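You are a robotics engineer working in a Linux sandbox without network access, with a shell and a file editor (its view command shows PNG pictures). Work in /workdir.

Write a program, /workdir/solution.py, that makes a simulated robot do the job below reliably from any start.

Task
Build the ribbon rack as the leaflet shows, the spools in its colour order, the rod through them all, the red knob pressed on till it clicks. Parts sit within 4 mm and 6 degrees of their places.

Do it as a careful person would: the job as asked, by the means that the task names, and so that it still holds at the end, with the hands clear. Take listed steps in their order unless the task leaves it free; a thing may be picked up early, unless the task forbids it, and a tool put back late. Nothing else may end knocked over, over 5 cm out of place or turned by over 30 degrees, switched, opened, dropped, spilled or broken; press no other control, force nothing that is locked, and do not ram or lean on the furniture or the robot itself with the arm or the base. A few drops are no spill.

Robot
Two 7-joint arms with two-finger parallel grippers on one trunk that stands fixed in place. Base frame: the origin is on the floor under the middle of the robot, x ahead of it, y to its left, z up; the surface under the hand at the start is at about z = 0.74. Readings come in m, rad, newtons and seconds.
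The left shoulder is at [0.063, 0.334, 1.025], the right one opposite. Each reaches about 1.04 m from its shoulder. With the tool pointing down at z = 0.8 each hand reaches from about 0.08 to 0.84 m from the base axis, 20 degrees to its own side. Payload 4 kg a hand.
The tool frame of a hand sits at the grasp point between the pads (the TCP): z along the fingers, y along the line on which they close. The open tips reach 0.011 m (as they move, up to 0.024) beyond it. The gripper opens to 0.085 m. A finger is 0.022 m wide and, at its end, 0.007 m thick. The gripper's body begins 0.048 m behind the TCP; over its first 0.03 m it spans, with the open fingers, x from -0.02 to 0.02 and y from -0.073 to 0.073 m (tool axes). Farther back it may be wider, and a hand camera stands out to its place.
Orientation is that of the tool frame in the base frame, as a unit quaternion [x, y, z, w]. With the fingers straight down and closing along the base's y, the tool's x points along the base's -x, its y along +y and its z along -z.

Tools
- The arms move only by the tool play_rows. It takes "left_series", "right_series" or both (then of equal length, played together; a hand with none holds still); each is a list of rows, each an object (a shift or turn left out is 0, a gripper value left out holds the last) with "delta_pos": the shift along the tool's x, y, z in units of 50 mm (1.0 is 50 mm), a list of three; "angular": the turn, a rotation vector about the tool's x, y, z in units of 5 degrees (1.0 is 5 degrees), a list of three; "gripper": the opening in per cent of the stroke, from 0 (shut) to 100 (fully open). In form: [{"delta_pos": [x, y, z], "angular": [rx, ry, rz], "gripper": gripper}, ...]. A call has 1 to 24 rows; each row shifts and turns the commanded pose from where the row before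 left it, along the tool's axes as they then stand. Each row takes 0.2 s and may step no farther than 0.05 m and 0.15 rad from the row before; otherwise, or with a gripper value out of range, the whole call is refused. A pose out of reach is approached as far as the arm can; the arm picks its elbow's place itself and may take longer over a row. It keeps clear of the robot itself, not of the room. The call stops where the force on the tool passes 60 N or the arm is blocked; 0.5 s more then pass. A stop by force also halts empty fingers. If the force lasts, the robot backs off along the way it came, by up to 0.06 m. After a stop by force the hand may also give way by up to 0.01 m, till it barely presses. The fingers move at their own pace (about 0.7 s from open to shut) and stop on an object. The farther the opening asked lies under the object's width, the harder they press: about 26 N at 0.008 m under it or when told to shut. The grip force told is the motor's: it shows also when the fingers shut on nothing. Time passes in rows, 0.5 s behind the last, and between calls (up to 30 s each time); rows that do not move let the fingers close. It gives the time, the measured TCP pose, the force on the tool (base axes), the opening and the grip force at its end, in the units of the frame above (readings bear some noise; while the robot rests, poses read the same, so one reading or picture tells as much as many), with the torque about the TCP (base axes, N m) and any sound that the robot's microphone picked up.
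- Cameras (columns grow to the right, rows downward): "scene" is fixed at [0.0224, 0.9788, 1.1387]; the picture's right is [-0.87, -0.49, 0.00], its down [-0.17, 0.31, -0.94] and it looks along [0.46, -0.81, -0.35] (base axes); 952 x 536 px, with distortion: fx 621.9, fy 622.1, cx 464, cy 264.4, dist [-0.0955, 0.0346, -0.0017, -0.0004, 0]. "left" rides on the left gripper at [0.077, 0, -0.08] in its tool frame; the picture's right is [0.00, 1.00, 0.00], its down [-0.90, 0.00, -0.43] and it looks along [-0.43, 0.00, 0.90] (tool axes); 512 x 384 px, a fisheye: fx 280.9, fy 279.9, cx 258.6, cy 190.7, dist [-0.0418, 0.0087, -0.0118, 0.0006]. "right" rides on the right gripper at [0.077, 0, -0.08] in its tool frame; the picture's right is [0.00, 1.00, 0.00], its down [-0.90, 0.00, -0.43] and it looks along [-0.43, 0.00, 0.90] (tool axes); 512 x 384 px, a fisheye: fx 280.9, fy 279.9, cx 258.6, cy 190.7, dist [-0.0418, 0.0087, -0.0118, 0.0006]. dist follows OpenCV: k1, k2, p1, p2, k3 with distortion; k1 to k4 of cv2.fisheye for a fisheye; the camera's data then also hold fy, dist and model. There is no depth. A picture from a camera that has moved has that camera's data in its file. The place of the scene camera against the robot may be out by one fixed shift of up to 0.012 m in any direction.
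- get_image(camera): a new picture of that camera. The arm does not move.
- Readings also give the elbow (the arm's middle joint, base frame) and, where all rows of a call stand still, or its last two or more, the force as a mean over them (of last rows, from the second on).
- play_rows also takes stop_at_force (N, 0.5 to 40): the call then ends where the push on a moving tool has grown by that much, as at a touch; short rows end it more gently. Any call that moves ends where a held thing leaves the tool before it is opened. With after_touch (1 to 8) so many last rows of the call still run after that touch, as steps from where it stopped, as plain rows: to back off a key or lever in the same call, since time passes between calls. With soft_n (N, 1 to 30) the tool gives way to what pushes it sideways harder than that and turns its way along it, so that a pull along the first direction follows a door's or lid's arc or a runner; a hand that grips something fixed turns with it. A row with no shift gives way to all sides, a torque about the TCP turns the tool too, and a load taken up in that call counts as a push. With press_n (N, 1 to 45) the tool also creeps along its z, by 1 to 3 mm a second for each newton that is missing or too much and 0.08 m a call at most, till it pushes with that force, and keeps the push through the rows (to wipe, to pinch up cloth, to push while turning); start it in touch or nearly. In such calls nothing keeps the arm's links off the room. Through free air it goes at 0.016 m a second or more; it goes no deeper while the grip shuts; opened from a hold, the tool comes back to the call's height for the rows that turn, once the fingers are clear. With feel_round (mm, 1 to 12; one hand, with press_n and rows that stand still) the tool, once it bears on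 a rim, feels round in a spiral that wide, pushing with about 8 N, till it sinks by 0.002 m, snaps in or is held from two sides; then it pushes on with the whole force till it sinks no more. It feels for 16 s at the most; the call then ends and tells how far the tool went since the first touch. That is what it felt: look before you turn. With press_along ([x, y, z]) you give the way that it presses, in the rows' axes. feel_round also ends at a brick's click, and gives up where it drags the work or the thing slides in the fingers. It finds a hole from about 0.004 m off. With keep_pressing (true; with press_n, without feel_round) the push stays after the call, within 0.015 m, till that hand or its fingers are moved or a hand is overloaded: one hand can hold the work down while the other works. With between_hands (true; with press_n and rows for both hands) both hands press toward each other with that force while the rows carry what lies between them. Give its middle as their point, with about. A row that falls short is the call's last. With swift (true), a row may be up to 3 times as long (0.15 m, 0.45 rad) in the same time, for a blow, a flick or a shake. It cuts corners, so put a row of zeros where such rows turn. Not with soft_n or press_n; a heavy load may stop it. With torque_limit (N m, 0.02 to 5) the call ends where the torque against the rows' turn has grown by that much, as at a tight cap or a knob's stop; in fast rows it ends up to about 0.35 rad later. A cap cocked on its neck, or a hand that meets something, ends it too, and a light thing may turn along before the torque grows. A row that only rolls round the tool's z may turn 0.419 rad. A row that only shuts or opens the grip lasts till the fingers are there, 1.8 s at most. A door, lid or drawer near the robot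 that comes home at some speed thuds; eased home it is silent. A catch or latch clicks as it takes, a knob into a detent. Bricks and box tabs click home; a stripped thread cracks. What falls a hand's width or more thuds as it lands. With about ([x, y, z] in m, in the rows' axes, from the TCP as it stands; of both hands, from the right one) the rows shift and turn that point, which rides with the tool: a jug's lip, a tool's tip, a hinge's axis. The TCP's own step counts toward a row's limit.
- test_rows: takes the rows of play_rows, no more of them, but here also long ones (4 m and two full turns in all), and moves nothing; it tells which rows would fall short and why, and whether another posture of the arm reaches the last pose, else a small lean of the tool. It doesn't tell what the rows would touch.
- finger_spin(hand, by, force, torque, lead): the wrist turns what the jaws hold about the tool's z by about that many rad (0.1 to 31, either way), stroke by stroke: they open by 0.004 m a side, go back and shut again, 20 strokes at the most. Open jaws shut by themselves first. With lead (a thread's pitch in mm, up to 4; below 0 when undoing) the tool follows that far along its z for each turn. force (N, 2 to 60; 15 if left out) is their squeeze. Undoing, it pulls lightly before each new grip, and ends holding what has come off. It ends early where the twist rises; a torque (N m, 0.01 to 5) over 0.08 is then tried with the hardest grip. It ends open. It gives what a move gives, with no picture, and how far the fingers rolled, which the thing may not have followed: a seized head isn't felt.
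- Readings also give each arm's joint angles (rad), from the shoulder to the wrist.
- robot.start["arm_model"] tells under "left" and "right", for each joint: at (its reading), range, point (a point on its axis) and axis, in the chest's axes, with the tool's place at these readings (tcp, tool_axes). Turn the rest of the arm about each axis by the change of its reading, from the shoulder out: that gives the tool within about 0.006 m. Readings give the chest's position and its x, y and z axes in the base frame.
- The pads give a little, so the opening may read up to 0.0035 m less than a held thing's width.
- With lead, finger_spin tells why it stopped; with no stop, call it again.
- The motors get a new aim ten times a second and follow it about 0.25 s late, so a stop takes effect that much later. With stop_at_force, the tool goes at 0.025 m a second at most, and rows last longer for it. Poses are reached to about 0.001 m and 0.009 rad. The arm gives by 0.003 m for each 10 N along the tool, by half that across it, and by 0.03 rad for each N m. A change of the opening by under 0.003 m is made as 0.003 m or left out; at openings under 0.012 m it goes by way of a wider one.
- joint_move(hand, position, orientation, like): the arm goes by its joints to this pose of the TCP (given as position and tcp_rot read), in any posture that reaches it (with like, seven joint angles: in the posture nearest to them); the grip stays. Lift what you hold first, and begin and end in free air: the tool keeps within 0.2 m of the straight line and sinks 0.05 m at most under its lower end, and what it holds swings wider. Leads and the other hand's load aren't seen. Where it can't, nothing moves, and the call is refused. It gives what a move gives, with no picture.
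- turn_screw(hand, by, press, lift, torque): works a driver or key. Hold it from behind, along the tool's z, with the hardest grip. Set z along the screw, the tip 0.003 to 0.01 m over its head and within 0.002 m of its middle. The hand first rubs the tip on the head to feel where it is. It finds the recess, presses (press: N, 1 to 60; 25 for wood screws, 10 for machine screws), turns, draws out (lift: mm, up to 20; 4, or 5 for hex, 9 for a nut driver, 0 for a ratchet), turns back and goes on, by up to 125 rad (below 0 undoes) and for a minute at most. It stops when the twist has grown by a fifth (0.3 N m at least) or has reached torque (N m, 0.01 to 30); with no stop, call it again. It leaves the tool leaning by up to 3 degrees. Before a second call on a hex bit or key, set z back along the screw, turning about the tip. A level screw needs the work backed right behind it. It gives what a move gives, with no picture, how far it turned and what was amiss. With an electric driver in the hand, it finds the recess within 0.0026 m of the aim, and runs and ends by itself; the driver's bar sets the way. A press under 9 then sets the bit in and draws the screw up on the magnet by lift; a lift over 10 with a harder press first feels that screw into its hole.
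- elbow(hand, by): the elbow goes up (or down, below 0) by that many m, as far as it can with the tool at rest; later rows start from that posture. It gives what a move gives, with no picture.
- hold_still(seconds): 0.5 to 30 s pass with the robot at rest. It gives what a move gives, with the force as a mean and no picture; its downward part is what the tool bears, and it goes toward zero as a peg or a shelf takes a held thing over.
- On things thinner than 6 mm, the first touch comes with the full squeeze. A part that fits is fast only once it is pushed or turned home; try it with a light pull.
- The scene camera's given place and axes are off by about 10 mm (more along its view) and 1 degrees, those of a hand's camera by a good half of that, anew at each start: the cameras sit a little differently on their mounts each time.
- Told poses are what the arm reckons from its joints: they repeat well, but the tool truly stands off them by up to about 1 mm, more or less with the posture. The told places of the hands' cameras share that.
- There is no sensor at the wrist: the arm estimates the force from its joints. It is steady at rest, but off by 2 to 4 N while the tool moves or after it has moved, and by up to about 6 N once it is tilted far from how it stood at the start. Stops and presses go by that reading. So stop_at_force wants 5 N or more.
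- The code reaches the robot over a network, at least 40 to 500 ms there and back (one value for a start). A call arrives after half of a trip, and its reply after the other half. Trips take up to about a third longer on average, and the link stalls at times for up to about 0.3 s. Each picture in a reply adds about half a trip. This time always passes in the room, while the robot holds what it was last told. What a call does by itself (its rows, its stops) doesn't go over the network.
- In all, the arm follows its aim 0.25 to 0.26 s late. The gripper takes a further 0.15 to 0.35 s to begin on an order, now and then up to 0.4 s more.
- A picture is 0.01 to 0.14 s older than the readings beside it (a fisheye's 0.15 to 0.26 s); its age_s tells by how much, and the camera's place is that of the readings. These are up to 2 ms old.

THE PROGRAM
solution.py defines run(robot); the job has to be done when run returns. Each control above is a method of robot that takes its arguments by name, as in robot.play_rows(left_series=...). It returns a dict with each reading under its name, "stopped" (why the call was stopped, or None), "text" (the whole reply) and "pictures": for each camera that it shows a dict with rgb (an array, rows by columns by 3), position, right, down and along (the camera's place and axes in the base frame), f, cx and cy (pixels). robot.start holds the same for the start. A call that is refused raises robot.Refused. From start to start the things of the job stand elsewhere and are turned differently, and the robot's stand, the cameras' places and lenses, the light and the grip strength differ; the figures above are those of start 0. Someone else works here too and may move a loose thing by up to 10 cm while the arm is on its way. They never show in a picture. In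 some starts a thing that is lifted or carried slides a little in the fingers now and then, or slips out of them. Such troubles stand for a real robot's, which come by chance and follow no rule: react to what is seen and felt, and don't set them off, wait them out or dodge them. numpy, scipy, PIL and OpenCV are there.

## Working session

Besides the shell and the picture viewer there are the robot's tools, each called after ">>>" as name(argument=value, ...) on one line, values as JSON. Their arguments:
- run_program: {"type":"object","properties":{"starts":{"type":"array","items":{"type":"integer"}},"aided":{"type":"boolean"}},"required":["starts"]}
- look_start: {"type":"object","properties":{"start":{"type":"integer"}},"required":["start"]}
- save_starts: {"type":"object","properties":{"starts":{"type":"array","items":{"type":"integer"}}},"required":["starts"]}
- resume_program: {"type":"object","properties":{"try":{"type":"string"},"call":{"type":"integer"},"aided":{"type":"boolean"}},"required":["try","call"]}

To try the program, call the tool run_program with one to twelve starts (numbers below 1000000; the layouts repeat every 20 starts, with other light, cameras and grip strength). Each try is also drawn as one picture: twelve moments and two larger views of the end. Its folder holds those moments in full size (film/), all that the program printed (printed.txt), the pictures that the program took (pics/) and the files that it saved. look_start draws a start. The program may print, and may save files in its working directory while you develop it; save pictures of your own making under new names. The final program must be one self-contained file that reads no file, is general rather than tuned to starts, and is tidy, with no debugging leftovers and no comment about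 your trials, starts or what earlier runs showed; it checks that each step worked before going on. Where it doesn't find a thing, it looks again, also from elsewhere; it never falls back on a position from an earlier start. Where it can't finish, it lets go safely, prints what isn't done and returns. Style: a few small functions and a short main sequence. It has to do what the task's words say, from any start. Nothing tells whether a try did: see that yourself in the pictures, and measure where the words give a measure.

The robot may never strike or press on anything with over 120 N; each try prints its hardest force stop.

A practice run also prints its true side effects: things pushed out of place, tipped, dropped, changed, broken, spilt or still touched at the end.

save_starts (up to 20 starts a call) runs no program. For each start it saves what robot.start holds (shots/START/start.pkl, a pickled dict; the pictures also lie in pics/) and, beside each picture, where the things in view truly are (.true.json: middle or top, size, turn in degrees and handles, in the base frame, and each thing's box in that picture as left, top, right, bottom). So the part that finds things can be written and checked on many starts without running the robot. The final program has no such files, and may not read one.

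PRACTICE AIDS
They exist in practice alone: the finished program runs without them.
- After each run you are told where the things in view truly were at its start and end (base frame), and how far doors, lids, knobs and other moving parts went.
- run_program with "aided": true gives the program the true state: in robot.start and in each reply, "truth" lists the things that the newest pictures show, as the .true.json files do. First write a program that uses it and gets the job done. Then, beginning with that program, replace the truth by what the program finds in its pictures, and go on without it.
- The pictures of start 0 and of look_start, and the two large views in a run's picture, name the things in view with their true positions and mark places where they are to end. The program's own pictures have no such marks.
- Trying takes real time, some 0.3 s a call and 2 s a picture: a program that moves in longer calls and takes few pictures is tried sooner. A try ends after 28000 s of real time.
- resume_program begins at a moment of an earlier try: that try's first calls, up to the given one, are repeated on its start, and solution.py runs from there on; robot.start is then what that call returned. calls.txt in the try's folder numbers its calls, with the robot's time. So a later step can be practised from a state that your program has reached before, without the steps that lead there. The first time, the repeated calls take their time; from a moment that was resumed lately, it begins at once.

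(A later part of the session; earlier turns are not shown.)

```bash
cd /workdir && cat build.sh && ls runs | tail -8 && for r in runs/027*; do echo == $r; cut -c1-200 $r/log.txt | head -40; done
```

```text
cd /workdir; cat src/[a-z]_*.py > core.py; echo "def log(*a): pass" >> core.py
[ "$1" = dev ] && cat src/[a-z]_*.py $2 dev.py > solution.py
[ "$1" = final ] && cat src/[a-z]_*.py | grep -v '^ *log(' > solution.py
exit 0
021_start54
021_start55
021_start56
021_start57
021_start58
027_start1020
027_start53
027_start56
== runs/027_start1020
#0 p-1 q0 [0.07 0.58 -0.62 1.24 0.33 1.42 2.48] [2.36 -0.78 1.4 1.56 0.78 1.7 2.24]
#3 p0    cand wood 1.00 1.00 [1787 29152 0 0] <427.2 185.0 757.0 h173.24>{ribbon ra [428, 185, 754] y-97.0 t0}
#14 p5 calib right [-0.71 2.81 3.65 0.63 -0 0.06] [115 230 219 0 0 0] [0 0 0 153 213 137] <428.0 184.5 754.0 h-6.53>{ribbon ra [344, 212, 754] y-96.0 t0}
#15 p5 TROUBLE calibrate  the pictures of the base do not agree |rack base [344, 212, 754] y-96.0 t0
#17 p6    cand wood 1.00 0.99 [1025 28502 0 1120] <342.9 211.0 758.2 h174.35>{ribbon ra [344, 212, 754] y-96.0 t0}
#28 p11 calib right [0.33 3.85 4.18 0.76 -0.15 -0.03] [92 230 217 150 213 135] [1 0 0 0 1 0] <343.1 210.7 754.0 h-5.74>{ribbon ra [344, 212, 754] y-96.0 t0}
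#31 p12    cand wood 0.94 0.92 [506 27268 0 529] <336.5 208.0 744.2 h175.27>{ribbon ra [344, 212, 754] y-96.0 t0}
#41 p17 calib left [3.1 1.75 -9.05 0.41 -0.57 0.06] [95 157 218 150 213 132] [0 0 0 0 0 0] <344.1 210.1 754.0 h-5.96>{ribbon ra [344, 212, 754] y-96.0 t0}
#42 p17 q1 [0.35 0.5 -0.26 1.4 0.13 1.27 -0.62] [-0.44 0.42 -0.06 1.5 0.03 1.22 0.38]
#48 p20    cand wood 0.83 0.60 [202 4514 0 15267] <481.8 448.5 785.7 h4.28>{rack end [482, 450, 784] y-86.0 t0}
#48 p20    cand wood 0.79 0.53 [140 2561 0 14430] <475.0 548.4 784.3 h4.11>{rack end [475, 550, 784] y-86.0 t0}
#48 p20    cand wood 0.60 0.33 [89 4234 0 19018] <480.3 452.0 798.8 h-175.65>{rack end [482, 450, 784] y-86.0 t0}
#48 p20    cand wood 0.47 0.16 [354 3432 0 8530] <481.2 429.4 745.9 h-5.54>{rack end [482, 450, 784] y-86.0 t0}
#48 p20    cand wood 0.78 0.54 [185 4480 0 16392] <481.5 450.2 790.1 h5.05>{rack end [482, 450, 784] y-86.0 t0}
#48 p20 identify right end 0.83 <481.8 448.5 785.7 h4.28>{rack end [482, 450, 784] y-86.0 t0} [-0.07 1 -0.01]
#48 p20    stored? 0.85 <482.1 447.9 784.0 h3.99>{rack end [482, 450, 784] y-86.0 t0}
#48 p20    cand wood 0.79 0.53 [140 2561 0 14430] <475.0 548.4 784.3 h4.11>{rack end [475, 550, 784] y-86.0 t0}
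#48 p20    cand wood 0.68 0.36 [220 1611 0 25884] <485.0 548.2 829.1 h7.40>{rack end [475, 550, 784] y-86.0 t0}
#48 p20    cand wood 0.42 0.33 [2816 5946 0 0] <297.1 514.4 782.3 h-87.14>{spool rod [295, 487, 764] y-100.0 t90}
#48 p20    cand wood 0.52 0.27 [218 2274 0 10651] <477.6 551.5 762.8 h5.42>{rack end [475, 550, 784] y-86.0 t0}
#48 p20    cand wood 0.54 0.45 [3148 6273 0 0] <301.5 489.2 787.1 h-85.54>{spool rod [295, 487, 764] y-100.0 t90}
#48 p20 identify left end 0.79 <475.0 548.4 784.3 h4.11>{rack end [475, 550, 784] y-86.0 t0} [-0.07 1 0.02]
#48 p20    stored? 0.77 <475.2 548.0 784.0 h3.54>{rack end [475, 550, 784] y-86.0 t0}
#48 p20    cand walnut 0.95 0.95 [1484 4968 0 0] <386.3 492.1 758.3 h3.89>{guide bar [386, 494, 757] y-86.0 t0}
#48 p20 identify far bar 0.95 <386.3 492.1 758.3 h3.89>{guide bar [386, 494, 757] y-86.0 t0} [-0.07 1 -0]
#48 p20    stored? 0.93 <386.5 491.9 757.0 h3.95>{guide bar [386, 494, 757] y-86.0 t0}
#48 p20    cand walnut 0.74 0.74 [1535 4463 0 0] <341.3 488.6 756.6 h3.89>{guide bar [343, 491, 757] y-86.0 t0}
#48 p20    cand walnut 0.74 0.74 [1537 4463 0 0] <341.3 488.4 756.6 h-176.12>{guide bar [343, 491, 757] y-86.0 t0}
#48 p20    cand walnut 0.75 0.74 [1542 4462 0 0] <341.2 488.6 756.6 h3.90>{guide bar [343, 491, 757] y-86.0 t0}
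#48 p20    cand walnut 0.74 0.74 [1521 4457 0 0] <341.2 488.6 756.6 h-176.11>{guide bar [343, 491, 757] y-86.0 t0}
#48 p20    cand walnut 0.76 0.76 [1554 4462 0 0] <341.2 488.6 756.5 h3.91>{guide bar [343, 491, 757] y-86.0 t0}
#48 p20 identify near bar 0.76 <341.2 488.6 756.5 h3.91>{guide bar [343, 491, 757] y-86.0 t0} [-0.07 1 0]
#48 p20    stored? 0.85 <342.4 488.7 757.0 h3.87>{guide bar [343, 491, 757] y-86.0 t0}
#48 p20    cand wood 0.95 0.95 [235 11766 0 61] <294.4 486.1 764.2 h3.91>{spool rod [295, 487, 764] y-100.0 t90}
#48 p20 identify rod 0.95 <294.4 486.1 764.2 h3.91>{spool rod [295, 487, 764] y-100.0 t90} [-0.07 1 0]
#48 p20    stored? 0.95 <294.4 486.1 764.0 h3.94>{spool rod [295, 487, 764] y-100.0 t90}
#54 p23    check left end 3 0.89 514 0.91 1.71 [-0.29 0.19 1.23 -0.14 -0.33 0.56]
#54 p23    check far bar 3 0.90 520 0.90 1.32 [0.39 0.2 1.24 -0.12 -0.06 0.15]
#54 p23    check near bar 3 0.67 486 0.66 0.59 [0.2 0.36 0.19 0.18 -1.88 0.06]
#54 p23    cand wood 0.90 0.90 [858 15928 0 0] <482.0 448.4 785.5 h4.16>{rack end [482, 450, 784] y-86.0 t0}
== runs/027_start53
#0 p-1 q0 [-0.22 0.51 -0.85 1.37 0.38 1.43 2.52] [0.06 0.25 -0.46 1.49 0.11 1.43 2.62]
#3 p0    cand wood 1.00 0.99 [1284 25751 0 0] <537.3 66.7 743.2 h171.16>{ribbon ra [541, 64, 754] y-99.0 t0}
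#14 p5 calib right [7.61 1.62 -13.62 -0.01 -0.44 0.08] [119 160 214 216 218 132] [0 0 0 0 0 0] <541.8 64.2 754.0 h-9.33>{ribbon ra [541, 64, 754] y-99.0 t0}
#17 p6    cand wood 0.99 0.99 [438 27895 0 0] <538.2 63.3 749.8 h170.90>{ribbon ra [541, 64, 754] y-99.0 t0}
#28 p11 calib left [3.28 -4.92 -3.42 -0.43 -0.12 0.15] [188 156 225 184 218 136] [1 0 0 1 0 0] <540.4 64.3 754.0 h-9.34>{ribbon ra [541, 64, 754] y-99.0 t0}
#29 p11 q1 [0.13 0.37 -0.13 1.59 0.05 1.18 -0.27] [0.02 0.34 0.16 1.62 -0.06 1.18 0.16]
#36 p14    cand wood 0.78 0.77 [1359 16184 0 657] <573.0 345.1 784.9 h5.26>{rack end [574, 345, 784] y-85.0 t0}
#36 p14    cand wood 0.76 0.74 [1233 16285 0 1341] <563.7 444.6 785.1 h5.39>{rack end [565, 444, 784] y-85.0 t0}
#36 p14    cand wood 0.78 0.77 [1354 16184 0 657] <573.0 345.1 784.9 h-174.74>{rack end [574, 345, 784] y-85.0 t0}
#36 p14    cand wood 0.78 0.77 [1353 16184 0 657] <573.0 345.1 784.9 h5.27>{rack end [574, 345, 784] y-85.0 t0}
#36 p14    cand wood 0.76 0.74 [1225 16285 0 1341] <563.8 444.6 785.1 h5.39>{rack end [565, 444, 784] y-85.0 t0}
#36 p14 identify right end 0.78 <573.0 345.1 784.9 h5.27>{rack end [574, 345, 784] y-85.0 t0} [-0.09 1 0]
#36 p14    stored? 0.87 <572.8 344.9 784.0 h5.12>{rack end [574, 345, 784] y-85.0 t0}
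#36 p14    cand wood 0.76 0.74 [1233 16285 0 1341] <563.7 444.6 785.1 h5.39>{rack end [565, 444, 784] y-85.0 t0}
#36 p14    cand wood 0.76 0.74 [1225 16285 0 1341] <563.8 444.6 785.1 h5.39>{rack end [565, 444, 784] y-85.0 t0}
#36 p14    cand wood 0.24 0.22 [7991 15766 0 1600] <562.7 451.7 781.5 h-99.67>{rack end [565, 444, 784] y-85.0 t0}
#36 p14    cand wood 0.76 0.74 [1234 16285 0 1340] <563.7 444.6 785.1 h-174.61>{rack end [565, 444, 784] y-85.0 t0}
#36 p14    cand wood 0.22 0.19 [7735 15359 0 2237] <564.4 455.1 784.3 h-146.90>{rack end [565, 444, 784] y-85.0 t0}
#36 p14 identify left end 0.76 <563.8 444.6 785.1 h5.39>{rack end [565, 444, 784] y-85.0 t0} [-0.09 1 0.01]
#36 p14    stored? 0.85 <563.3 444.7 784.0 h5.60>{rack end [565, 444, 784] y-85.0 t0}
#36 p14    cand walnut 0.73 0.73 [1824 4467 0 0] <471.7 384.5 756.4 h5.28>{guide bar [478, 386, 757] y-85.0 t0}
#36 p14    cand walnut 0.88 0.88 [2149 4982 0 0] <473.9 385.4 755.9 h-174.65>{guide bar [478, 386, 757] y-85.0 t0}
#36 p14 identify far bar 0.88 <473.9 385.4 755.9 h-174.65>{guide bar [478, 386, 757] y-85.0 t0} [0.09 -1 -0]
#36 p14    stored? 0.91 <477.0 386.4 757.0 h-174.57>{guide bar [478, 386, 757] y-85.0 t0}
#36 p14    cand walnut 0.92 0.92 [2036 4384 0 8] <426.0 380.4 756.5 h5.42>{guide bar [434, 382, 757] y-85.0 t0}
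#36 p14 identify near bar 0.92 <426.0 380.4 756.5 h5.42>{guide bar [434, 382, 757] y-85.0 t0} [-0.09 1 -0]
#36 p14    stored? 0.94 <433.1 382.3 757.0 h5.37>{guide bar [434, 382, 757] y-85.0 t0}
#36 p14    cand wood 0.74 0.74 [1078 13059 0 295] <383.8 378.0 763.3 h5.06>{spool rod [387, 377, 764] y-99.0 t90}
#36 p14    cand wood 0.73 0.73 [1059 13060 0 291] <383.8 378.2 763.2 h5.17>{spool rod [387, 377, 764] y-99.0 t90}
#36 p14    cand wood 0.53 0.51 [2208 11484 0 617] <383.6 379.4 763.2 h-176.89>{spool rod [387, 377, 764] y-99.0 t90}
#36 p14    cand wood 0.53 0.51 [2197 11514 0 626] <384.0 379.4 763.6 h-176.66>{spool rod [387, 377, 764] y-99.0 t90}
#36 p14    cand wood 0.75 0.75 [1055 13041 0 302] <383.9 378.0 763.3 h5.27>{spool rod [387, 377, 764] y-99.0 t90}
#36 p14 identify rod 0.75 <383.9 378.0 763.3 h5.27>{spool rod [387, 377, 764] y-99.0 t90} [-0.09 1 -0]
#36 p14    stored? 0.69 <384.5 378.3 764.0 h5.23>{spool rod [387, 377, 764] y-99.0 t90}
#43 p17    cand pink 0.87 0.87 [228 5409 6 0] <466.1 -200.9 774.4 h-20.92>{pink ribb [466, -201, 775] y159.0 t90}
#43 p17 identify pink spool 0.87 <466.1 -200.9 774.4 h-20.92>{pink ribb [466, -201, 775] y159.0 t90} [0.36 0.93 0.01]
#43 p17    stored? 0.92 <466.2 -200.9 775.0 h-21.10>{pink ribb [466, -201, 775] y159.0 t90}
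#43 p17    cand orange 0.68 0.67 [1082 3813 287 0] <581.4 -179.3 775.8 h-20.12>{orange ri [581, -180, 775] y159.0 t90}
#43 p17    cand orange 0.65 0.64 [1084 3813 287 0] <581.4 -179.3 775.8 h-20.14>{orange ri [581, -180, 775] y159.0 t90}
#43 p17    cand orange 0.66 0.65 [1098 3812 258 0] <581.3 -179.4 775.7 h160.00>{orange ri [581, -180, 775] y159.0 t90}
== runs/027_start56
#0 p-1 q0 [2.1 -0.62 1.45 1.66 0.62 1.57 2.46] [0.1 0.31 -0.51 1.42 0.15 1.45 2.53]
#3 p0    cand wood 0.99 0.99 [468 25850 0 0] <484.5 15.2 737.8 h3.20>{ribbon ra [488, 11, 754] y-87.0 t0}
#14 p5 calib right [1.71 1.98 -11.58 -0.05 -0.16 -0.1] [189 157 212 196 216 162] [0 0 0 0 0 0] <488.0 10.5 754.0 h3.16>{ribbon ra [488, 11, 754] y-87.0 t0}
#18 p6    cand wood 1.00 1.00 [851 28287 0 0] <484.5 11.2 753.3 h3.61>{ribbon ra [488, 11, 754] y-87.0 t0}
#28 p11 calib left [-1.01 -4.25 -0.08 0.81 0.19 0.93] [117 157 222 188 230 166] [0 0 0 0 0 0] <488.5 10.8 754.0 h3.07>{ribbon ra [488, 11, 754] y-87.0 t0}
#29 p11 q1 [-0.01 0.35 -0.13 1.62 0.04 1.17 -0.14] [0.16 0.34 0.15 1.64 -0.05 1.17 0]
#35 p14    cand wood 0.81 0.79 [1144 17177 0 1130] <499.0 409.0 785.2 h22.76>{rack end [498, 409, 784] y-67.0 t0}
#35 p14    cand wood 0.86 0.83 [923 13996 0 1748] <537.9 317.1 785.1 h22.62>{rack end [537, 317, 784] y-67.0 t0}
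#35 p14    cand wood 0.27 0.23 [5968 15185 0 1466] <497.0 422.0 777.7 h-129.84>{rack end [498, 409, 784] y-67.0 t0}
#35 p14    cand wood 0.81 0.79 [1146 17178 0 1133] <499.0 409.0 785.2 h22.76>{rack end [498, 409, 784] y-67.0 t0}
#35 p14    cand wood 0.81 0.79 [1145 17177 0 1133] <499.0 409.0 785.2 h22.75>{rack end [498, 409, 784] y-67.0 t0}
#35 p14 identify right end 0.86 <537.9 317.1 785.1 h22.62>{rack end [537, 317, 784] y-67.0 t0} [-0.38 0.92 0.01]
#35 p14    stored? 0.88 <537.6 316.8 784.0 h22.54>{rack end [537, 317, 784] y-67.0 t0}
#35 p14    cand wood 0.81 0.79 [1144 17177 0 1130] <499.0 409.0 785.2 h22.76>{rack end [498, 409, 784] y-67.0 t0}
#35 p14    cand wood 0.27 0.23 [5968 15185 0 1466] <497.0 422.0 777.7 h-129.84>{rack end [498, 409, 784] y-67.0 t0}
#35 p14    cand wood 0.81 0.79 [1146 17178 0 1133] <499.0 409.0 785.2 h22.76>{rack end [498, 409, 784] y-67.0 t0}
#35 p14    cand wood 0.81 0.79 [1145 17177 0 1133] <499.0 409.0 785.2 h22.75>{rack end [498, 409, 784] y-67.0 t0}
#35 p14    cand wood 0.81 0.79 [1145 17178 0 1133] <499.0 409.0 785.2 h-157.24>{rack end [498, 409, 784] y-67.0 t0}
#35 p14 identify left end 0.81 <499.0 409.0 785.2 h22.76>{rack end [498, 409, 784] y-67.0 t0} [-0.39 0.92 0]
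#35 p14    stored? 0.88 <499.1 409.1 784.0 h22.73>{rack end [498, 409, 784] y-67.0 t0}
#35 p14    cand walnut 0.91 0.91 [1798 6905 0 0] <431.8 325.6 756.8 h22.80>{guide bar [433, 327, 757] y-67.0 t0}
#35 p14 identify far bar 0.91 <431.8 325.6 756.8 h22.80>{guide bar [433, 327, 757] y-67.0 t0} [-0.39 0.92 0]
#35 p14    stored? 0.95 <433.2 326.9 757.0 h22.87>{guide bar [433, 327, 757] y-67.0 t0}
#35 p14    cand walnut 0.78 0.78 [2585 6801 0 0] <390.6 308.7 757.5 h22.69>{guide bar [393, 310, 757] y-67.0 t0}
#35 p14    cand walnut 0.78 0.77 [2586 6806 0 0] <390.6 308.7 757.5 h-157.31>{guide bar [393, 310, 757] y-67.0 t0}
#35 p14    cand walnut 0.69 0.67 [2792 6589 0 0] <391.5 309.4 759.0 h24.45>{guide bar [393, 310, 757] y-67.0 t0}
#35 p14    cand walnut 0.74 0.74 [3129 6779 0 0] <394.6 311.3 763.5 h-157.12>{guide bar [393, 310, 757] y-67.0 t0}
#35 p14    cand walnut 0.00 -0.38 [55 0 0 37] <71.0 790.3 -257.4 h-143.75>{guide bar [393, 310, 757] y-67.0 t0}
#35 p14 identify near bar 0.78 <390.6 308.7 757.5 h22.69>{guide bar [393, 310, 757] y-67.0 t0} [-0.39 0.92 0]
#35 p14    stored? 0.97 <392.5 309.8 757.0 h22.87>{guide bar [393, 310, 757] y-67.0 t0}
#35 p14    cand wood 0.85 0.84 [1114 12661 0 728] <347.7 291.6 764.7 h22.85>{spool rod [348, 291, 764] y-81.0 t90}
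#35 p14    cand wood 0.83 0.82 [1131 12652 0 734] <347.8 291.6 764.9 h22.89>{spool rod [348, 291, 764] y-81.0 t90}
#35 p14    cand wood 0.61 0.58 [2020 11156 0 1224] <345.7 298.3 765.3 h-157.67>{spool rod [348, 291, 764] y-81.0 t90}
#35 p14    cand wood 0.62 0.59 [1995 11142 0 1245] <346.3 297.3 765.4 h-157.86>{spool rod [348, 291, 764] y-81.0 t90}
#35 p14    cand wood 0.39 0.30 [7018 9487 0 1040] <369.3 306.4 792.3 h36.93>{spool rod [348, 291, 764] y-81.0 t90}
#35 p14 identify rod 0.85 <347.7 291.6 764.7 h22.85>{spool rod [348, 291, 764] y-81.0 t90} [-0.39 0.92 -0]
#35 p14    stored? 0.78 <347.4 291.4 764.0 h22.88>{spool rod [348, 291, 764] y-81.0 t90}
#42 p17    cand pink 0.81 0.81 [222 5233 5 0] <390.1 -278.1 774.7 h19.95>{pink ribb [390, -277, 775] y-160.0 t90}
#42 p17    cand pink 0.80 0.80 [227 5244 4 0] <390.1 -278.2 774.7 h-159.96>{pink ribb [390, -277, 775] y-160.0 t90}
#42 p17    cand pink 0.80 0.80 [225 5220 7 0] <390.1 -278.2 774.7 h19.98>{pink ribb [390, -277, 775] y-160.0 t90}
```

```bash
cd /workdir && cat src/a_geometry.py src/b_parts.py src/c_vision.py
```

```text
"""Builds the ribbon rack: ends, spools, guide bars, rod and knob, in the leaflet's order.

Lengths are in mm, angles in degrees, poses are 4x4 matrices in the robot's base frame.
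In every part's own frame y runs along the rod (positive to the left) and z is up.
"""
import collections
import contextlib
import functools
import itertools
import re
import time

import cv2
import numpy as np
from scipy.ndimage import gaussian_filter1d
from scipy.optimize import minimize
from scipy.spatial import ConvexHull
from scipy.spatial.transform import Rotation

TABLE = 740.0
BOARD, DECK, CLEAR = TABLE + 4.5, TABLE + 14, TABLE + 100
UP = np.array([0.0, 0.0, 1.0])


# ---------------------------------------------------------------- poses

def shift(x=0.0, y=0.0, z=0.0):
    pose = np.eye(4)
    pose[:3, 3] = x, y, z
    return pose


def turn(x=0.0, y=0.0, z=0.0):
    pose = np.eye(4)
    pose[:3, :3] = cv2.Rodrigues(np.radians([x, y, z]))[0]
    return pose


def nudge(six):
    return shift(*six[:3]) @ turn(*six[3:6])


def nudged(pose, six):
    """The pose shifted along the base's axes and turned about them, round its own origin."""
    return shift(*(pose[:3, 3] + six[:3])) @ turn(*six[3:6]) @ shift(*-pose[:3, 3]) @ pose


def between(a, b):
    return np.linalg.solve(a, b)


def offset(a, b):
    """Shift and rotation vector of pose b in the axes of pose a."""
    pose = between(a, b)
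    return np.r_[pose[:3, 3], Rotation.from_matrix(pose[:3, :3]).as_rotvec(degrees=True)]


def carry(pose, points):
    return np.asarray(points, float) @ pose[:3, :3].T + pose[:3, 3]


def unit(vectors):
    return vectors / (np.linalg.norm(vectors, axis=-1, keepdims=True) + 1e-12)


def wrap(angle, period=360.0):
    return (angle + period / 2) % period - period / 2


def heading(pose):
    """How far the pose's y axis is turned from the base's, seen from above."""
    return np.degrees(np.arctan2(-pose[0, 1], pose[1, 1]))


def level(pose, period=360.0):
    return shift(*pose[:3, 3]) @ turn(z=wrap(heading(pose), period))


def pointing_down(position, yaw, lean=0.0):
    """Tool pose with its camera on the right (yaw 90), far (180) or left (270) side."""
    return shift(*position) @ turn(z=yaw) @ turn(y=180 - lean)


def stance(tool):
    """A tool pose's tilt from straight down, as a rotation vector, and its yaw."""
    tilt = unit(np.cross(-UP, tool[:3, 2])) * np.degrees(np.arccos(np.clip(-tool[2, 2], -1, 1)))
    return tilt, heading(turn(*-tilt) @ tool)


def slant(tool):
    return np.linalg.norm(stance(tool)[0])


# ---------------------------------------------------------------- shapes

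def box(xs, ys, zs):
    return np.array(list(itertools.product(xs, ys, zs)), float)


def plate(outline, half):
    return np.array([(x, y, z) for x, z in outline for y in (-half, half)], float)


def lathe(*rings, sides=24):
    angles = np.linspace(0, 2 * np.pi, sides, endpoint=False)
    return np.array([(r * np.cos(a), y, r * np.sin(a)) for y, r in rings for a in angles])


class Shape:
    """Convex solids in one colour, and maybe some of card, with points strung along their edges."""

    def __init__(self, colour, solids, card=(), spacing=2.0, floor=-np.inf):
        self.colour, self.solids = colour, [*solids, *card]
        self.colours = [colour] * len(solids) + ["card"] * len(card)
        self.corners, self.middles = np.vstack(self.solids), np.array([s.mean(axis=0) for s in self.solids])
        self.radius = np.linalg.norm(self.corners, axis=1).max()
        self.planes, edges = [], []
        for solid in self.solids:
            hull = ConvexHull(solid)
            self.planes.append(np.unique(hull.equations.round(6), axis=0))
            for face, k in itertools.product(range(len(hull.simplices)), range(3)):
                other = hull.neighbors[face, k]
                one, two = hull.equations[[face, other], :3]
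                if other > face and one @ two < 0.9999:
                    a, b = solid[np.delete(hull.simplices[face], k)]
                    count = max(1, int(np.linalg.norm(b - a) / spacing))
                    edges += [(a + (b - a) * (i + 0.5) / count, unit(b - a), one, two) for i in range(count)]
        self.points, self.tangents, *self.sides = np.array([e for e in edges if e[0][2] > floor]).transpose(1, 0, 2)

    def depths(self, pose, eye, rays):
        """How far each ray runs before it meets each of the solids."""
        eye, rays = (eye - pose[:3, 3]) @ pose[:3, :3], rays @ pose[:3, :3]
        depths = np.full((len(self.solids), len(rays)), np.inf)
        near = np.flatnonzero(eye @ eye - (rays @ eye) ** 2 < self.radius ** 2)
        for depth, planes in zip(depths, self.planes) if len(near) else ():
            slope = rays[near] @ planes[:, :3].T + 1e-12
            reach = -(planes[:, :3] @ eye + planes[:, 3]) / slope
            enter = np.where(slope < 0, reach, 0).max(axis=1)
            depth[near] = np.where(enter < np.where(slope > 0, reach, np.inf).min(axis=1), enter, np.inf)
        return depths

    def gap(self, pose, points):
        """About how far each point lies outside the shape."""
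        points = (points - pose[:3, 3]) @ pose[:3, :3]
        return np.min([(points @ p[:, :3].T + p[:, 3]).max(axis=1) for p in self.planes], axis=0)


def clearance(shape, pose, other, other_pose):
    """About how near two shapes come to each other."""
    near = shape.gap(pose, other_pose[None, :3, 3])[0] - other.radius
    if near > 5:
        return near
    return min(shape.gap(pose, carry(other_pose, other.points[::3])).min(),
               other.gap(other_pose, carry(pose, shape.points)).min())


# ---------------------------------------------------------------- the kit and the gripper

def mirrored(solids, axes):
    return solids + [solid * axes for solid in solids]


BASE = Shape("wood", [box((-62, 62), (-112, 112), (-14, 0)), box((-25, 25), (-88, 88), (0, 15))], spacing=3, floor=-1)
END = Shape("wood", [plate([(-37, -26), (37, -26), (37, 4), (26, 30), (13, 38), (-13, 38), (-26, 30), (-37, 4)], 5),
                     box((-20, 20), (-5, 5), (-38, -20)), box((-58, 58), (-5, 5), (-26, -8))]
            + mirrored([box((30, 46), (-5, 5), (-20, 4)), box((52, 58), (-5, 5), (-20, 4))], (-1, 1, 1)))
BAR = Shape("walnut", [box((-2.5, 2.5), (-106, 106), (-1, 11)), box((-2.5, 2.5), (-90, 90), (-11, -1))], spacing=1.5)
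ROD = Shape("wood", [lathe((-121, 2.7), (-116.5, 5.5), (100, 5.5)), lathe((97, 13), (119, 13), (121, 11))])
KNOB = Shape("red", [lathe((-12, 9.5), (-8.5, 13), (12, 13))], spacing=1.5)
ORDER = ("pink", "orange", "yellow", "green", "blue", "purple")
SPOOLS = {colour: Shape(colour, [lathe((-10.9, 28.4), (10.9, 28.4), sides=48)],
                        mirrored([lathe((10.9, 29.15), (12, 29.15), sides=48)], (1, -1, 1)), 1.8) for colour in ORDER}
LEAFLET = Shape("card", [plate([(175, -14), (280, 250), (380, -14)], 220)], spacing=20)
SPARE = Shape("card", [lathe((-12, 29), (12, 29), sides=48)], spacing=1.8)


def fingertip(width):
    """How far the fingertips reach beyond the TCP at this opening."""
    return np.sqrt(57.15 ** 2 - (width / 2 - 5.2) ** 2) - 33.1


@functools.lru_cache(maxsize=None)
def gripper(width):
    tip, y = fingertip(width), width / 2
    pad = box((-10.6, 10.6), (y, y + 7), (tip - 37, tip))
    back = np.vstack([box((-7, 11.5), (y + 2, y + 8), (tip - 37, tip - 1)), box((7,), (y + 12,), (tip - 2,)),
                      box((-8, 9), (y + 17,), (tip - 38,))])
    link = np.vstack([box((-20.5, 20.5), (y + 1, y + 14), (tip - 38,)), box((-14, 14), (y + 32,), (tip - 45,)),
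                      box((-21, 21), (6, 70), (-80,))])
    return Shape("black", mirrored([pad, back, link], (1, -1, 1)), spacing=6)


@functools.lru_cache(maxsize=None)
def whole_hand(width):
    wrist = carry(turn(x=90), lathe((-200, 42), (-78, 42), sides=12))
    palm, camera = box((-20, 20), (-38, 38), (-80, -48)), box((30, 98), (-22, 22), (-115, -70))
    return Shape("black", gripper(width).solids + [wrist, palm, camera], spacing=6)


Grasp = collections.namedtuple("Grasp", "pose width")


def pinch(point, yaw, width, depth, lean=0.0):
    """A grasp from above whose fingertips reach this far past the point."""
    return Grasp(pointing_down(point, yaw, lean) @ shift(z=depth - fingertip(width)), width)


def across(points, width, depth, facing=0, rolls=(0,)):
    """Grasps from either face, with one finger on the top edge and one on the bottom edge."""
    return [Grasp(shift(*point) @ turn(z=facing) @ turn(x=side + roll) @ pinch((0, 0, 0), yaw, width, depth, lean).pose, width)
            for point, side, roll, yaw, lean in itertools.product(points, (90, -90), rolls, (0, 180), (0, -20, 20))]


# twins: turns that leave a part as it is; rests: how it can lie; holder: what it is stored in;
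# holds: grasps in which it can be fitted; lifts: grasps for when it has fallen over.
Kind = collections.namedtuple("Kind", "round twins rests holder holds lifts")
UPRIGHT, ABOUT_FACE = np.eye(4), turn(z=180)
ROLLS = [turn(y=angle) for angle in range(0, 360, 15)]
KINDS = {
    "end": Kind(False, [UPRIGHT, ABOUT_FACE], [UPRIGHT, turn(x=-90)], box((-26, 26), (-11, 11), (-39.5, -26)),
                [pinch((0, 0, 38), 180, 10, 33)],
                across([(49, 0, -11)], 30, 8, 0, (0, -15, 15)) + [pinch((x, 0, 4), 180, 10, 20) for x in (-56, 56)]),
    "spool": Kind(True, ROLLS + [ABOUT_FACE], [UPRIGHT, turn(x=90)], box((-24, 24), (-13, 13), (-30.5, -22)),
                  [pinch((0, 0, 0), 270, 58, 17, lean) for lean in (0, -10, -20, -30)],
                  across([(0, 0, 0)], 58, 7) + [pinch((0, 0, 29), 180, 24, 22)]),
    "bar": Kind(False, [UPRIGHT, ABOUT_FACE], [UPRIGHT, turn(y=-90)], box((-7, 7), (-95, 95), (-12.5, -3)),
                [pinch((0, 16, 11), 270, 5, 14)], across([(0, y, 0) for y in (-88, -70, -45, 72, 88)], 22, 6, 90, (0, -15, 15))),
    "rod": Kind(True, [UPRIGHT], [UPRIGHT], box((-8, 8), (-80, 80), (-19.5, -15)),
                [pinch((0, 113, 0), 270, 26, 10, 20)], [pinch((0, 25, 0), yaw, 11, 7) for yaw in (90, 270)]),
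    "knob": Kind(True, ROLLS, [UPRIGHT, turn(x=90), turn(x=-90)], box((-14, 14), (-8, 8), (-20.5, -10)),
                 [pinch((0, -3, 0), 270, 26, 4.5, lean) for lean in (-5, -20)], across([(0, 0, 0)], 26, 3)),
}


# ---------------------------------------------------------------- seeing

# Hue, its half range, and the range of saturation, once the table is balanced to grey.
COLOURS = {"wood": (33, 7, 0.28, 0.72), "walnut": (18, 10, 0.2, 0.62), "red": (3, 9, 0.52, 1),
           "pink": (349, 17, 0.22, 0.7), "orange": (22, 7, 0.62, 1), "yellow": (47, 8, 0.5, 1),
           "green": (135, 30, 0.25, 1), "blue": (220, 18, 0.27, 1), "purple": (287, 31, 0.2, 1),
           "card": (36, 20, 0.08, 0.32)}


def sample(image, pixels):
    pixels = pixels.astype(np.float32)
    return cv2.remap(image, pixels[..., 0], pixels[..., 1], cv2.INTER_LINEAR)


def colour_cast(picture):
    """The tint of the nearly grey surfaces that fill most of a picture."""
    flat = cv2.blur(np.float32(picture["rgb"]), (5, 5))[::4, ::4].reshape(-1, 3)
    lit, cast = flat[(flat.min(axis=1) > 50) & (flat.max(axis=1) < 250)], np.ones(3)
    for greyness in (0.65, 0.8):
        grey = lit[(lit / cast).min(axis=1) > greyness * (lit / cast).max(axis=1)]
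        cast = np.median(grey / grey.mean(axis=1, keepdims=True), axis=0) if len(grey) > 100 else cast
    return cast


class View:
    """One picture of a hand's fisheye camera, with the place that it was taken from."""

    def __init__(self, picture, cast, correction, tool, width):
        axes = np.c_[picture["right"], picture["down"], picture["along"]]
        self.told = shift(*1000 * np.asarray(picture["position"]))
        self.told[:3, :3] = Rotation.from_matrix(axes).as_matrix()
        self.camera, self.tool = self.told @ correction, tool
        self.gripper = [(gripper(round(width)), tool)]
        self.focal = np.array([picture["f"], picture["fy"]])
        self.centre = np.array([picture["cx"], picture["cy"]])
        self.lens = np.r_[np.asarray(picture["dist"])[3::-1], 1.0]
        self.rgb = (np.float32(picture["rgb"]) + 1) / np.float32(cast)
        self.hsv = cv2.cvtColor(cv2.GaussianBlur(self.rgb, (0, 0), 0.7), cv2.COLOR_RGB2HSV)
        self.table = np.float32((self.hsv[..., 1] < 0.15) & (self.hsv[..., 2] > 0.45 * np.percentile(self.hsv[..., 2], 80)))
        self.masks = {}

    def mask(self, colour):
        if colour not in self.masks:
            hue, saturation, value = self.hsv.transpose(2, 0, 1)
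            middle, half, low, high = COLOURS[colour]
            found = (abs(wrap(hue - middle)) < half) & (saturation > low) & (saturation <= high)
            found &= value * saturation > 8
            self.masks[colour] = found.astype(np.float32)
        return self.masks[colour]

    def pixels(self, points, camera=None):
        camera = self.camera if camera is None else camera
        local = (points - camera[:3, 3]) @ camera[:3, :3]
        angle = np.arctan2(np.linalg.norm(local[..., :2], axis=-1), local[..., 2])
        bent = angle * np.polyval(self.lens, np.minimum(angle, 1.15) ** 2)
        return unit(local[..., :2]) * bent[..., None] * self.focal + self.centre

    def shows(self, pixels):
        size = np.array(self.rgb.shape[1::-1])
        inside = np.all((pixels > 4) & (pixels < size - 5), axis=-1)
        return inside & (np.linalg.norm((pixels - self.centre) / self.focal, axis=-1) < 0.93)


def outline(view, camera, shape, pose, others):
    """The shape's edge points at which its colour is seen to end, their pixels and outward normals."""
    eye = camera[:3, 3]
    sight = unit((eye - pose[:3, 3]) @ pose[:3, :3] - shape.points)
    one, two = ((side * sight).sum(axis=1) for side in shape.sides)
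    rounded = (shape.sides[0] * shape.sides[1]).sum(axis=1) > 0.9
    keep = np.where(rounded, one * two < 0, np.maximum(one, two) > 0.15)
    keep &= view.shows(view.pixels(carry(pose, shape.points), camera))
    points, tangents = carry(pose, shape.points[keep]), shape.tangents[keep] @ pose[:3, :3].T
    distance = np.linalg.norm(points - eye, axis=1)
    step = unit(np.cross(points - eye, tangents)) * distance[:, None] / view.focal[0]
    margin = np.maximum(2.5, 2 * view.focal[0] / distance[:, None])
    rays = np.vstack([unit(points + k * step - eye) for k in (-margin, -0.2, 0.2, margin)])
    things = [(shape, pose)] + others
    depths = np.vstack([np.full((1, len(rays)), 1e6)] + [s.depths(p, eye, rays) for s, p in things])
    first = depths.argmin(axis=0).reshape(4, -1)
    colours = np.array([""] + [colour for s, _ in things for colour in s.colours])[first]
    hidden = (first > len(shape.solids)) & (depths.min(axis=0).reshape(4, -1) < distance)
    rank = ((first > 0) & (first <= len(shape.solids))) * (1 + (colours == shape.colour))
    seen = (colours[0] == colours[1]) & (colours[1] != colours[2]) & (colours[2] == colours[3])
    seen &= (rank[1] != rank[2]) & ~hidden.any(axis=0)
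    pixels = view.pixels(points, camera)
    normals = unit(view.pixels(points + 0.1 * tangents, camera) - pixels)[:, ::-1] * (1, -1)
    outward = view.pixels(points + np.sign(rank[1] - rank[2])[:, None] * step, camera) - pixels
    normals *= np.sign((normals * outward).sum(axis=1))[:, None]
    return shape.points[keep][seen], pixels[seen], normals[seen], np.where(rank[1] > rank[2], *colours[1:3])[seen]


def find_edges(view, pixels, normals, colours, reach):
    """How many pixels along each normal its colour ends, and whether it does."""
    if not len(pixels):
        return np.zeros(0), np.zeros(0, bool)
    steps, rows = np.arange(-reach - 4, reach + 4.1, 0.5), np.arange(len(pixels))
    lines = pixels[:, None] + steps[:, None] * normals[:, None]
    inside = sum(sample(view.mask(colour), lines) * (colours == colour)[:, None] for colour in set(colours))
    light = 255 * (sample(view.rgb, lines) / 255) ** 2.2
    mirrored_in_pad = (colours == "card")[:, None] & (light[..., 1] < 0.5 * (light[..., 1] * inside).max(axis=1, keepdims=True))
    inside[mirrored_in_pad] = 0
    ending = -gaussian_filter1d(inside, 2.5, order=1, mode="nearest")
    rough = (ending * np.exp(-0.3 * (steps / reach) ** 2)).argmax(axis=1)
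    beyond = steps - steps[rough, None]
    contrast = unit((light * (-np.sign(beyond) * (abs(beyond) < 2.6))[..., None]).sum(axis=1))
    contrast[colours == "wood"] = 1, 0, -1
    slope = -gaussian_filter1d((light * contrast[:, None]).sum(axis=2), 1.5, order=1, mode="nearest")
    peak = np.where(abs(beyond) <= 1.5, slope, -np.inf).argmax(axis=1).clip(1, len(steps) - 2)
    before, top, after = (slope[rows, peak + k] for k in (-1, 0, 1))
    where = steps[peak] + (0.25 * (after - before) / np.maximum(2 * top - before - after, 1e-6)).clip(-0.5, 0.5)
    return where, (ending[rows, rough] > 0.09) & (top > 0.1) & (abs(where) <= reach)


def fit(model, spread, reaches):
    """Finds the parameters, near zero by their spread, that lay the model's outlines on the pictures' edges.

    model(parameters) lists (view, camera pose, shape, its pose, other shapes with their poses).
    Returns the parameters, and for each entry how many outline points matched and were expected.
    """
    spread = np.asarray(spread, float)
    x = np.zeros(len(spread))
    for reach in reaches:
        matches, expected = [], []
        for view, camera, shape, pose, others in model(x * spread):
            points, pixels, normals, colours = outline(view, camera, shape, pose, others)
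            where, good = find_edges(view, pixels, normals, colours, reach)
            matches.append((points[good], (pixels + where[:, None] * normals)[good], normals[good]))
            expected.append(len(points))

        def misses(x):
            return [((view.pixels(carry(pose, points), camera) - edges) * normals).sum(axis=1)
                    for (view, camera, _, pose, _), (points, edges, normals) in zip(model(x * spread), matches)]

        miss = np.concatenate(misses(x))
        slopes = np.array([(np.concatenate(misses(x + d)) - miss) / 1e-3 for d in 1e-3 * np.eye(len(x))])
        step = np.zeros(len(x))
        for scale in np.linspace(reach, max(0.4, reach / 5), 6):
            weights = 1 / (1 + ((miss + step @ slopes) / scale) ** 2) ** 2
            step = -np.linalg.solve((slopes * weights) @ slopes.T + np.eye(len(x)), (slopes * weights) @ miss + x)
        x = x + step
    return x * spread, np.array([(abs(miss) < 1.2).sum() for miss in misses(x)]), np.array(expected)


def refine(views, shape, pose, others, spread, reaches):
    """The shape's pose fitted to the pictures, the share of its outline found there, and how much of it is in sight."""
    x, matched, expected = fit(lambda x: [(v, v.camera, shape, nudged(pose, x), others + v.gripper) for v in views],
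                               spread, reaches)
    return nudged(pose, x), matched.sum() / max(expected.sum(), 20), expected.sum()


def spread_of(patch):
    """The middle of a patch and the direction of its length."""
    x, y, width, height = cv2.boundingRect(patch.view(np.uint8))
    m = cv2.moments(np.uint8(patch[y:y + height + 1, x:x + width + 1]), True)
    angle = np.degrees(np.arctan2(2 * m["mu11"], m["mu20"] - m["mu02"])) / 2
    return np.array([m["m10"], m["m01"]]) / max(m["m00"], 1) + (x, y), angle


class Plan:
    """A picture laid out over the table at one pixel to the mm, marked where it shows a shape's colours
    and no known thing accounts for them."""
    SIZE = 600
    BARE, COLOUR, CARD, HIDDEN = range(4)
    WORTH = np.array([[0, 0, 0, 0], [-1, 1, -1, 0], [-0.5, -0.5, 0.5, 0]])

    def __init__(self, view, spot, shape, others):
        self.shape, self.eye, self.origin = shape, view.camera[:3, 3], np.r_[spot[:2] - self.SIZE / 2, DECK]
        ys, xs = np.indices((self.SIZE, self.SIZE), np.float32)[:, ::4, ::4]
        points = self.origin + np.dstack([xs + 1.5, ys + 1.5, 0 * xs])
        (fingers, tool), pixels = view.gripper[0], view.pixels(points)
        free = np.isinf(fingers.depths(tool, self.eye, unit(points.reshape(-1, 3) - self.eye))).all(axis=0)
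        seen = view.shows(pixels) & free.reshape(xs.shape)
        front_edge = np.cumsum((seen * (sample(view.table, pixels) - 0.4)).sum(axis=0)).argmin()
        seen[:, :front_edge + 3] = False
        unseen = np.kron(~seen, np.ones((4, 4), np.uint8))
        shadows = [(other.colours, self.shadow(pose, other)) for other, pose in others]
        self.marks = np.uint8(sum((shadow for _, shadow in shadows), unseen) > 0) * self.HIDDEN
        for mark, colour in enumerate(dict.fromkeys(shape.colours), self.COLOUR):
            known = cv2.dilate(sum((shadow for colours, shadow in shadows if colour in colours), unseen), np.ones((7, 7))) > 0
            self.marks[known & (self.marks == self.BARE)] = self.HIDDEN
            self.marks[~known & (sample(view.mask(colour), cv2.resize(pixels, known.shape)) > 0.5)] = mark

    def shadow(self, pose, shape=None):
        shape, image = shape or self.shape, np.zeros((self.SIZE, self.SIZE), np.uint8)
        for i in np.argsort(-np.linalg.norm(carry(pose, shape.middles) - self.eye, axis=1)):
            rays = carry(pose, shape.solids[i]) - self.eye
            flat = self.eye - self.origin + rays * (DECK - self.eye[2]) / np.minimum(rays[:, 2:], -5)
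            mark = self.COLOUR if shape.colours[i] == shape.colour else self.CARD
            cv2.fillConvexPoly(image, cv2.convexHull(np.int32(8 * flat[:, :2])), mark, shift=3)
        return image

    def tally(self, pose):
        """How many pixels of each mark lie where the shape, at this pose, would have each of its own."""
        shadow = self.shadow(pose)
        x, y, width, height = cv2.boundingRect(shadow)
        window = np.s_[y:y + height, x:x + width]
        return np.bincount((4 * shadow[window] + self.marks[window]).ravel(), minlength=12).reshape(3, 4)

    def guesses(self, rests):
        """Poses in which the shape would lie over the largest patches of its colour."""
        mask = cv2.morphologyEx(np.uint8(self.marks == self.COLOUR), cv2.MORPH_OPEN, np.ones((3, 3)))
        _, labels, stats, _ = cv2.connectedComponentsWithStats(cv2.morphologyEx(mask, cv2.MORPH_CLOSE, np.ones((7, 7))))
        patches = [spread_of(labels == i) for i in np.argsort(-stats[:, 4])[1:5] if stats[i, 4] > 50]
        for (middle, length), rest, yaw in itertools.product(patches, rests, range(0, 360, 90 if self.shape.radius > 100 else 18)):
            place = self.origin[:2] + middle
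            for _ in range(3):
                pose = shift(*place, BOARD - carry(rest, self.shape.corners)[:, 2].min()) @ turn(z=length + yaw) @ rest
                place = place + 0.9 * (middle - spread_of(self.shadow(pose) == self.COLOUR)[0]).clip(-60, 60)
            yield from (shift(*(self.eye - pose[:3, 3]) * share) @ pose for share in (0, 0.08, 0.16))


def search(views, spot, shape, rests, others, guesses=()):
    """The pose in which the shape best fits the pictures, and the share of its outline that was found there."""
    plans = [Plan(view, spot, shape, others) for view in views]
    arms = np.array([np.linalg.norm(np.delete(shape.corners, axis, 1), axis=1).max() for axis in range(3)])
    options = {"initial_simplex": np.vstack([np.zeros(6), np.diag(np.r_[5, 5, 5, np.degrees(6 / arms)])]), "maxfev": 200}

    def loss(x, pose):
        return -(Plan.WORTH * sum(plan.tally(pose @ nudge(x)) for plan in plans)).sum()

    guesses = sorted([*guesses, *(pose for plan in plans for pose in plan.guesses(rests))], key=lambda g: loss(np.zeros(6), g))
    best = 0, None, 0
    for _ in range(5):
        if not guesses or best[0] > 0.85:
            break
        first = guesses[0]
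        guesses = [g for g in guesses if np.linalg.norm((g - first)[:3, 3]) > 25 or abs(g[:3, 1] @ first[:3, 1]) < 0.9
                   or shape.radius > 100 and g[:3, 0] @ first[:3, 0] < 0.7]
        pose = first @ nudge(minimize(loss, np.zeros(6), (first,), "Nelder-Mead", options=options).x)
        pose, share, _ = refine(views, shape, pose, others, (3, 3, 3, 8, 8, 8), (5, 3, 2, 2))
        bare, coloured, card, hidden = tally = sum(plan.tally(pose) for plan in plans)[Plan.COLOUR]
        askew = min(abs(abs(pose[2, 1]) - abs(rest[2, 1])) for rest in rests)
        score = share - 0.3 * (hidden / max(tally.sum(), 1) + askew)
        log('   cand', shape.colour, share, score, tally, pose)
        if score > best[0] and coloured > 50 + 0.1 * (bare + card) + 0.05 * hidden:
            best = score, pose, share
    return best[1:]
```

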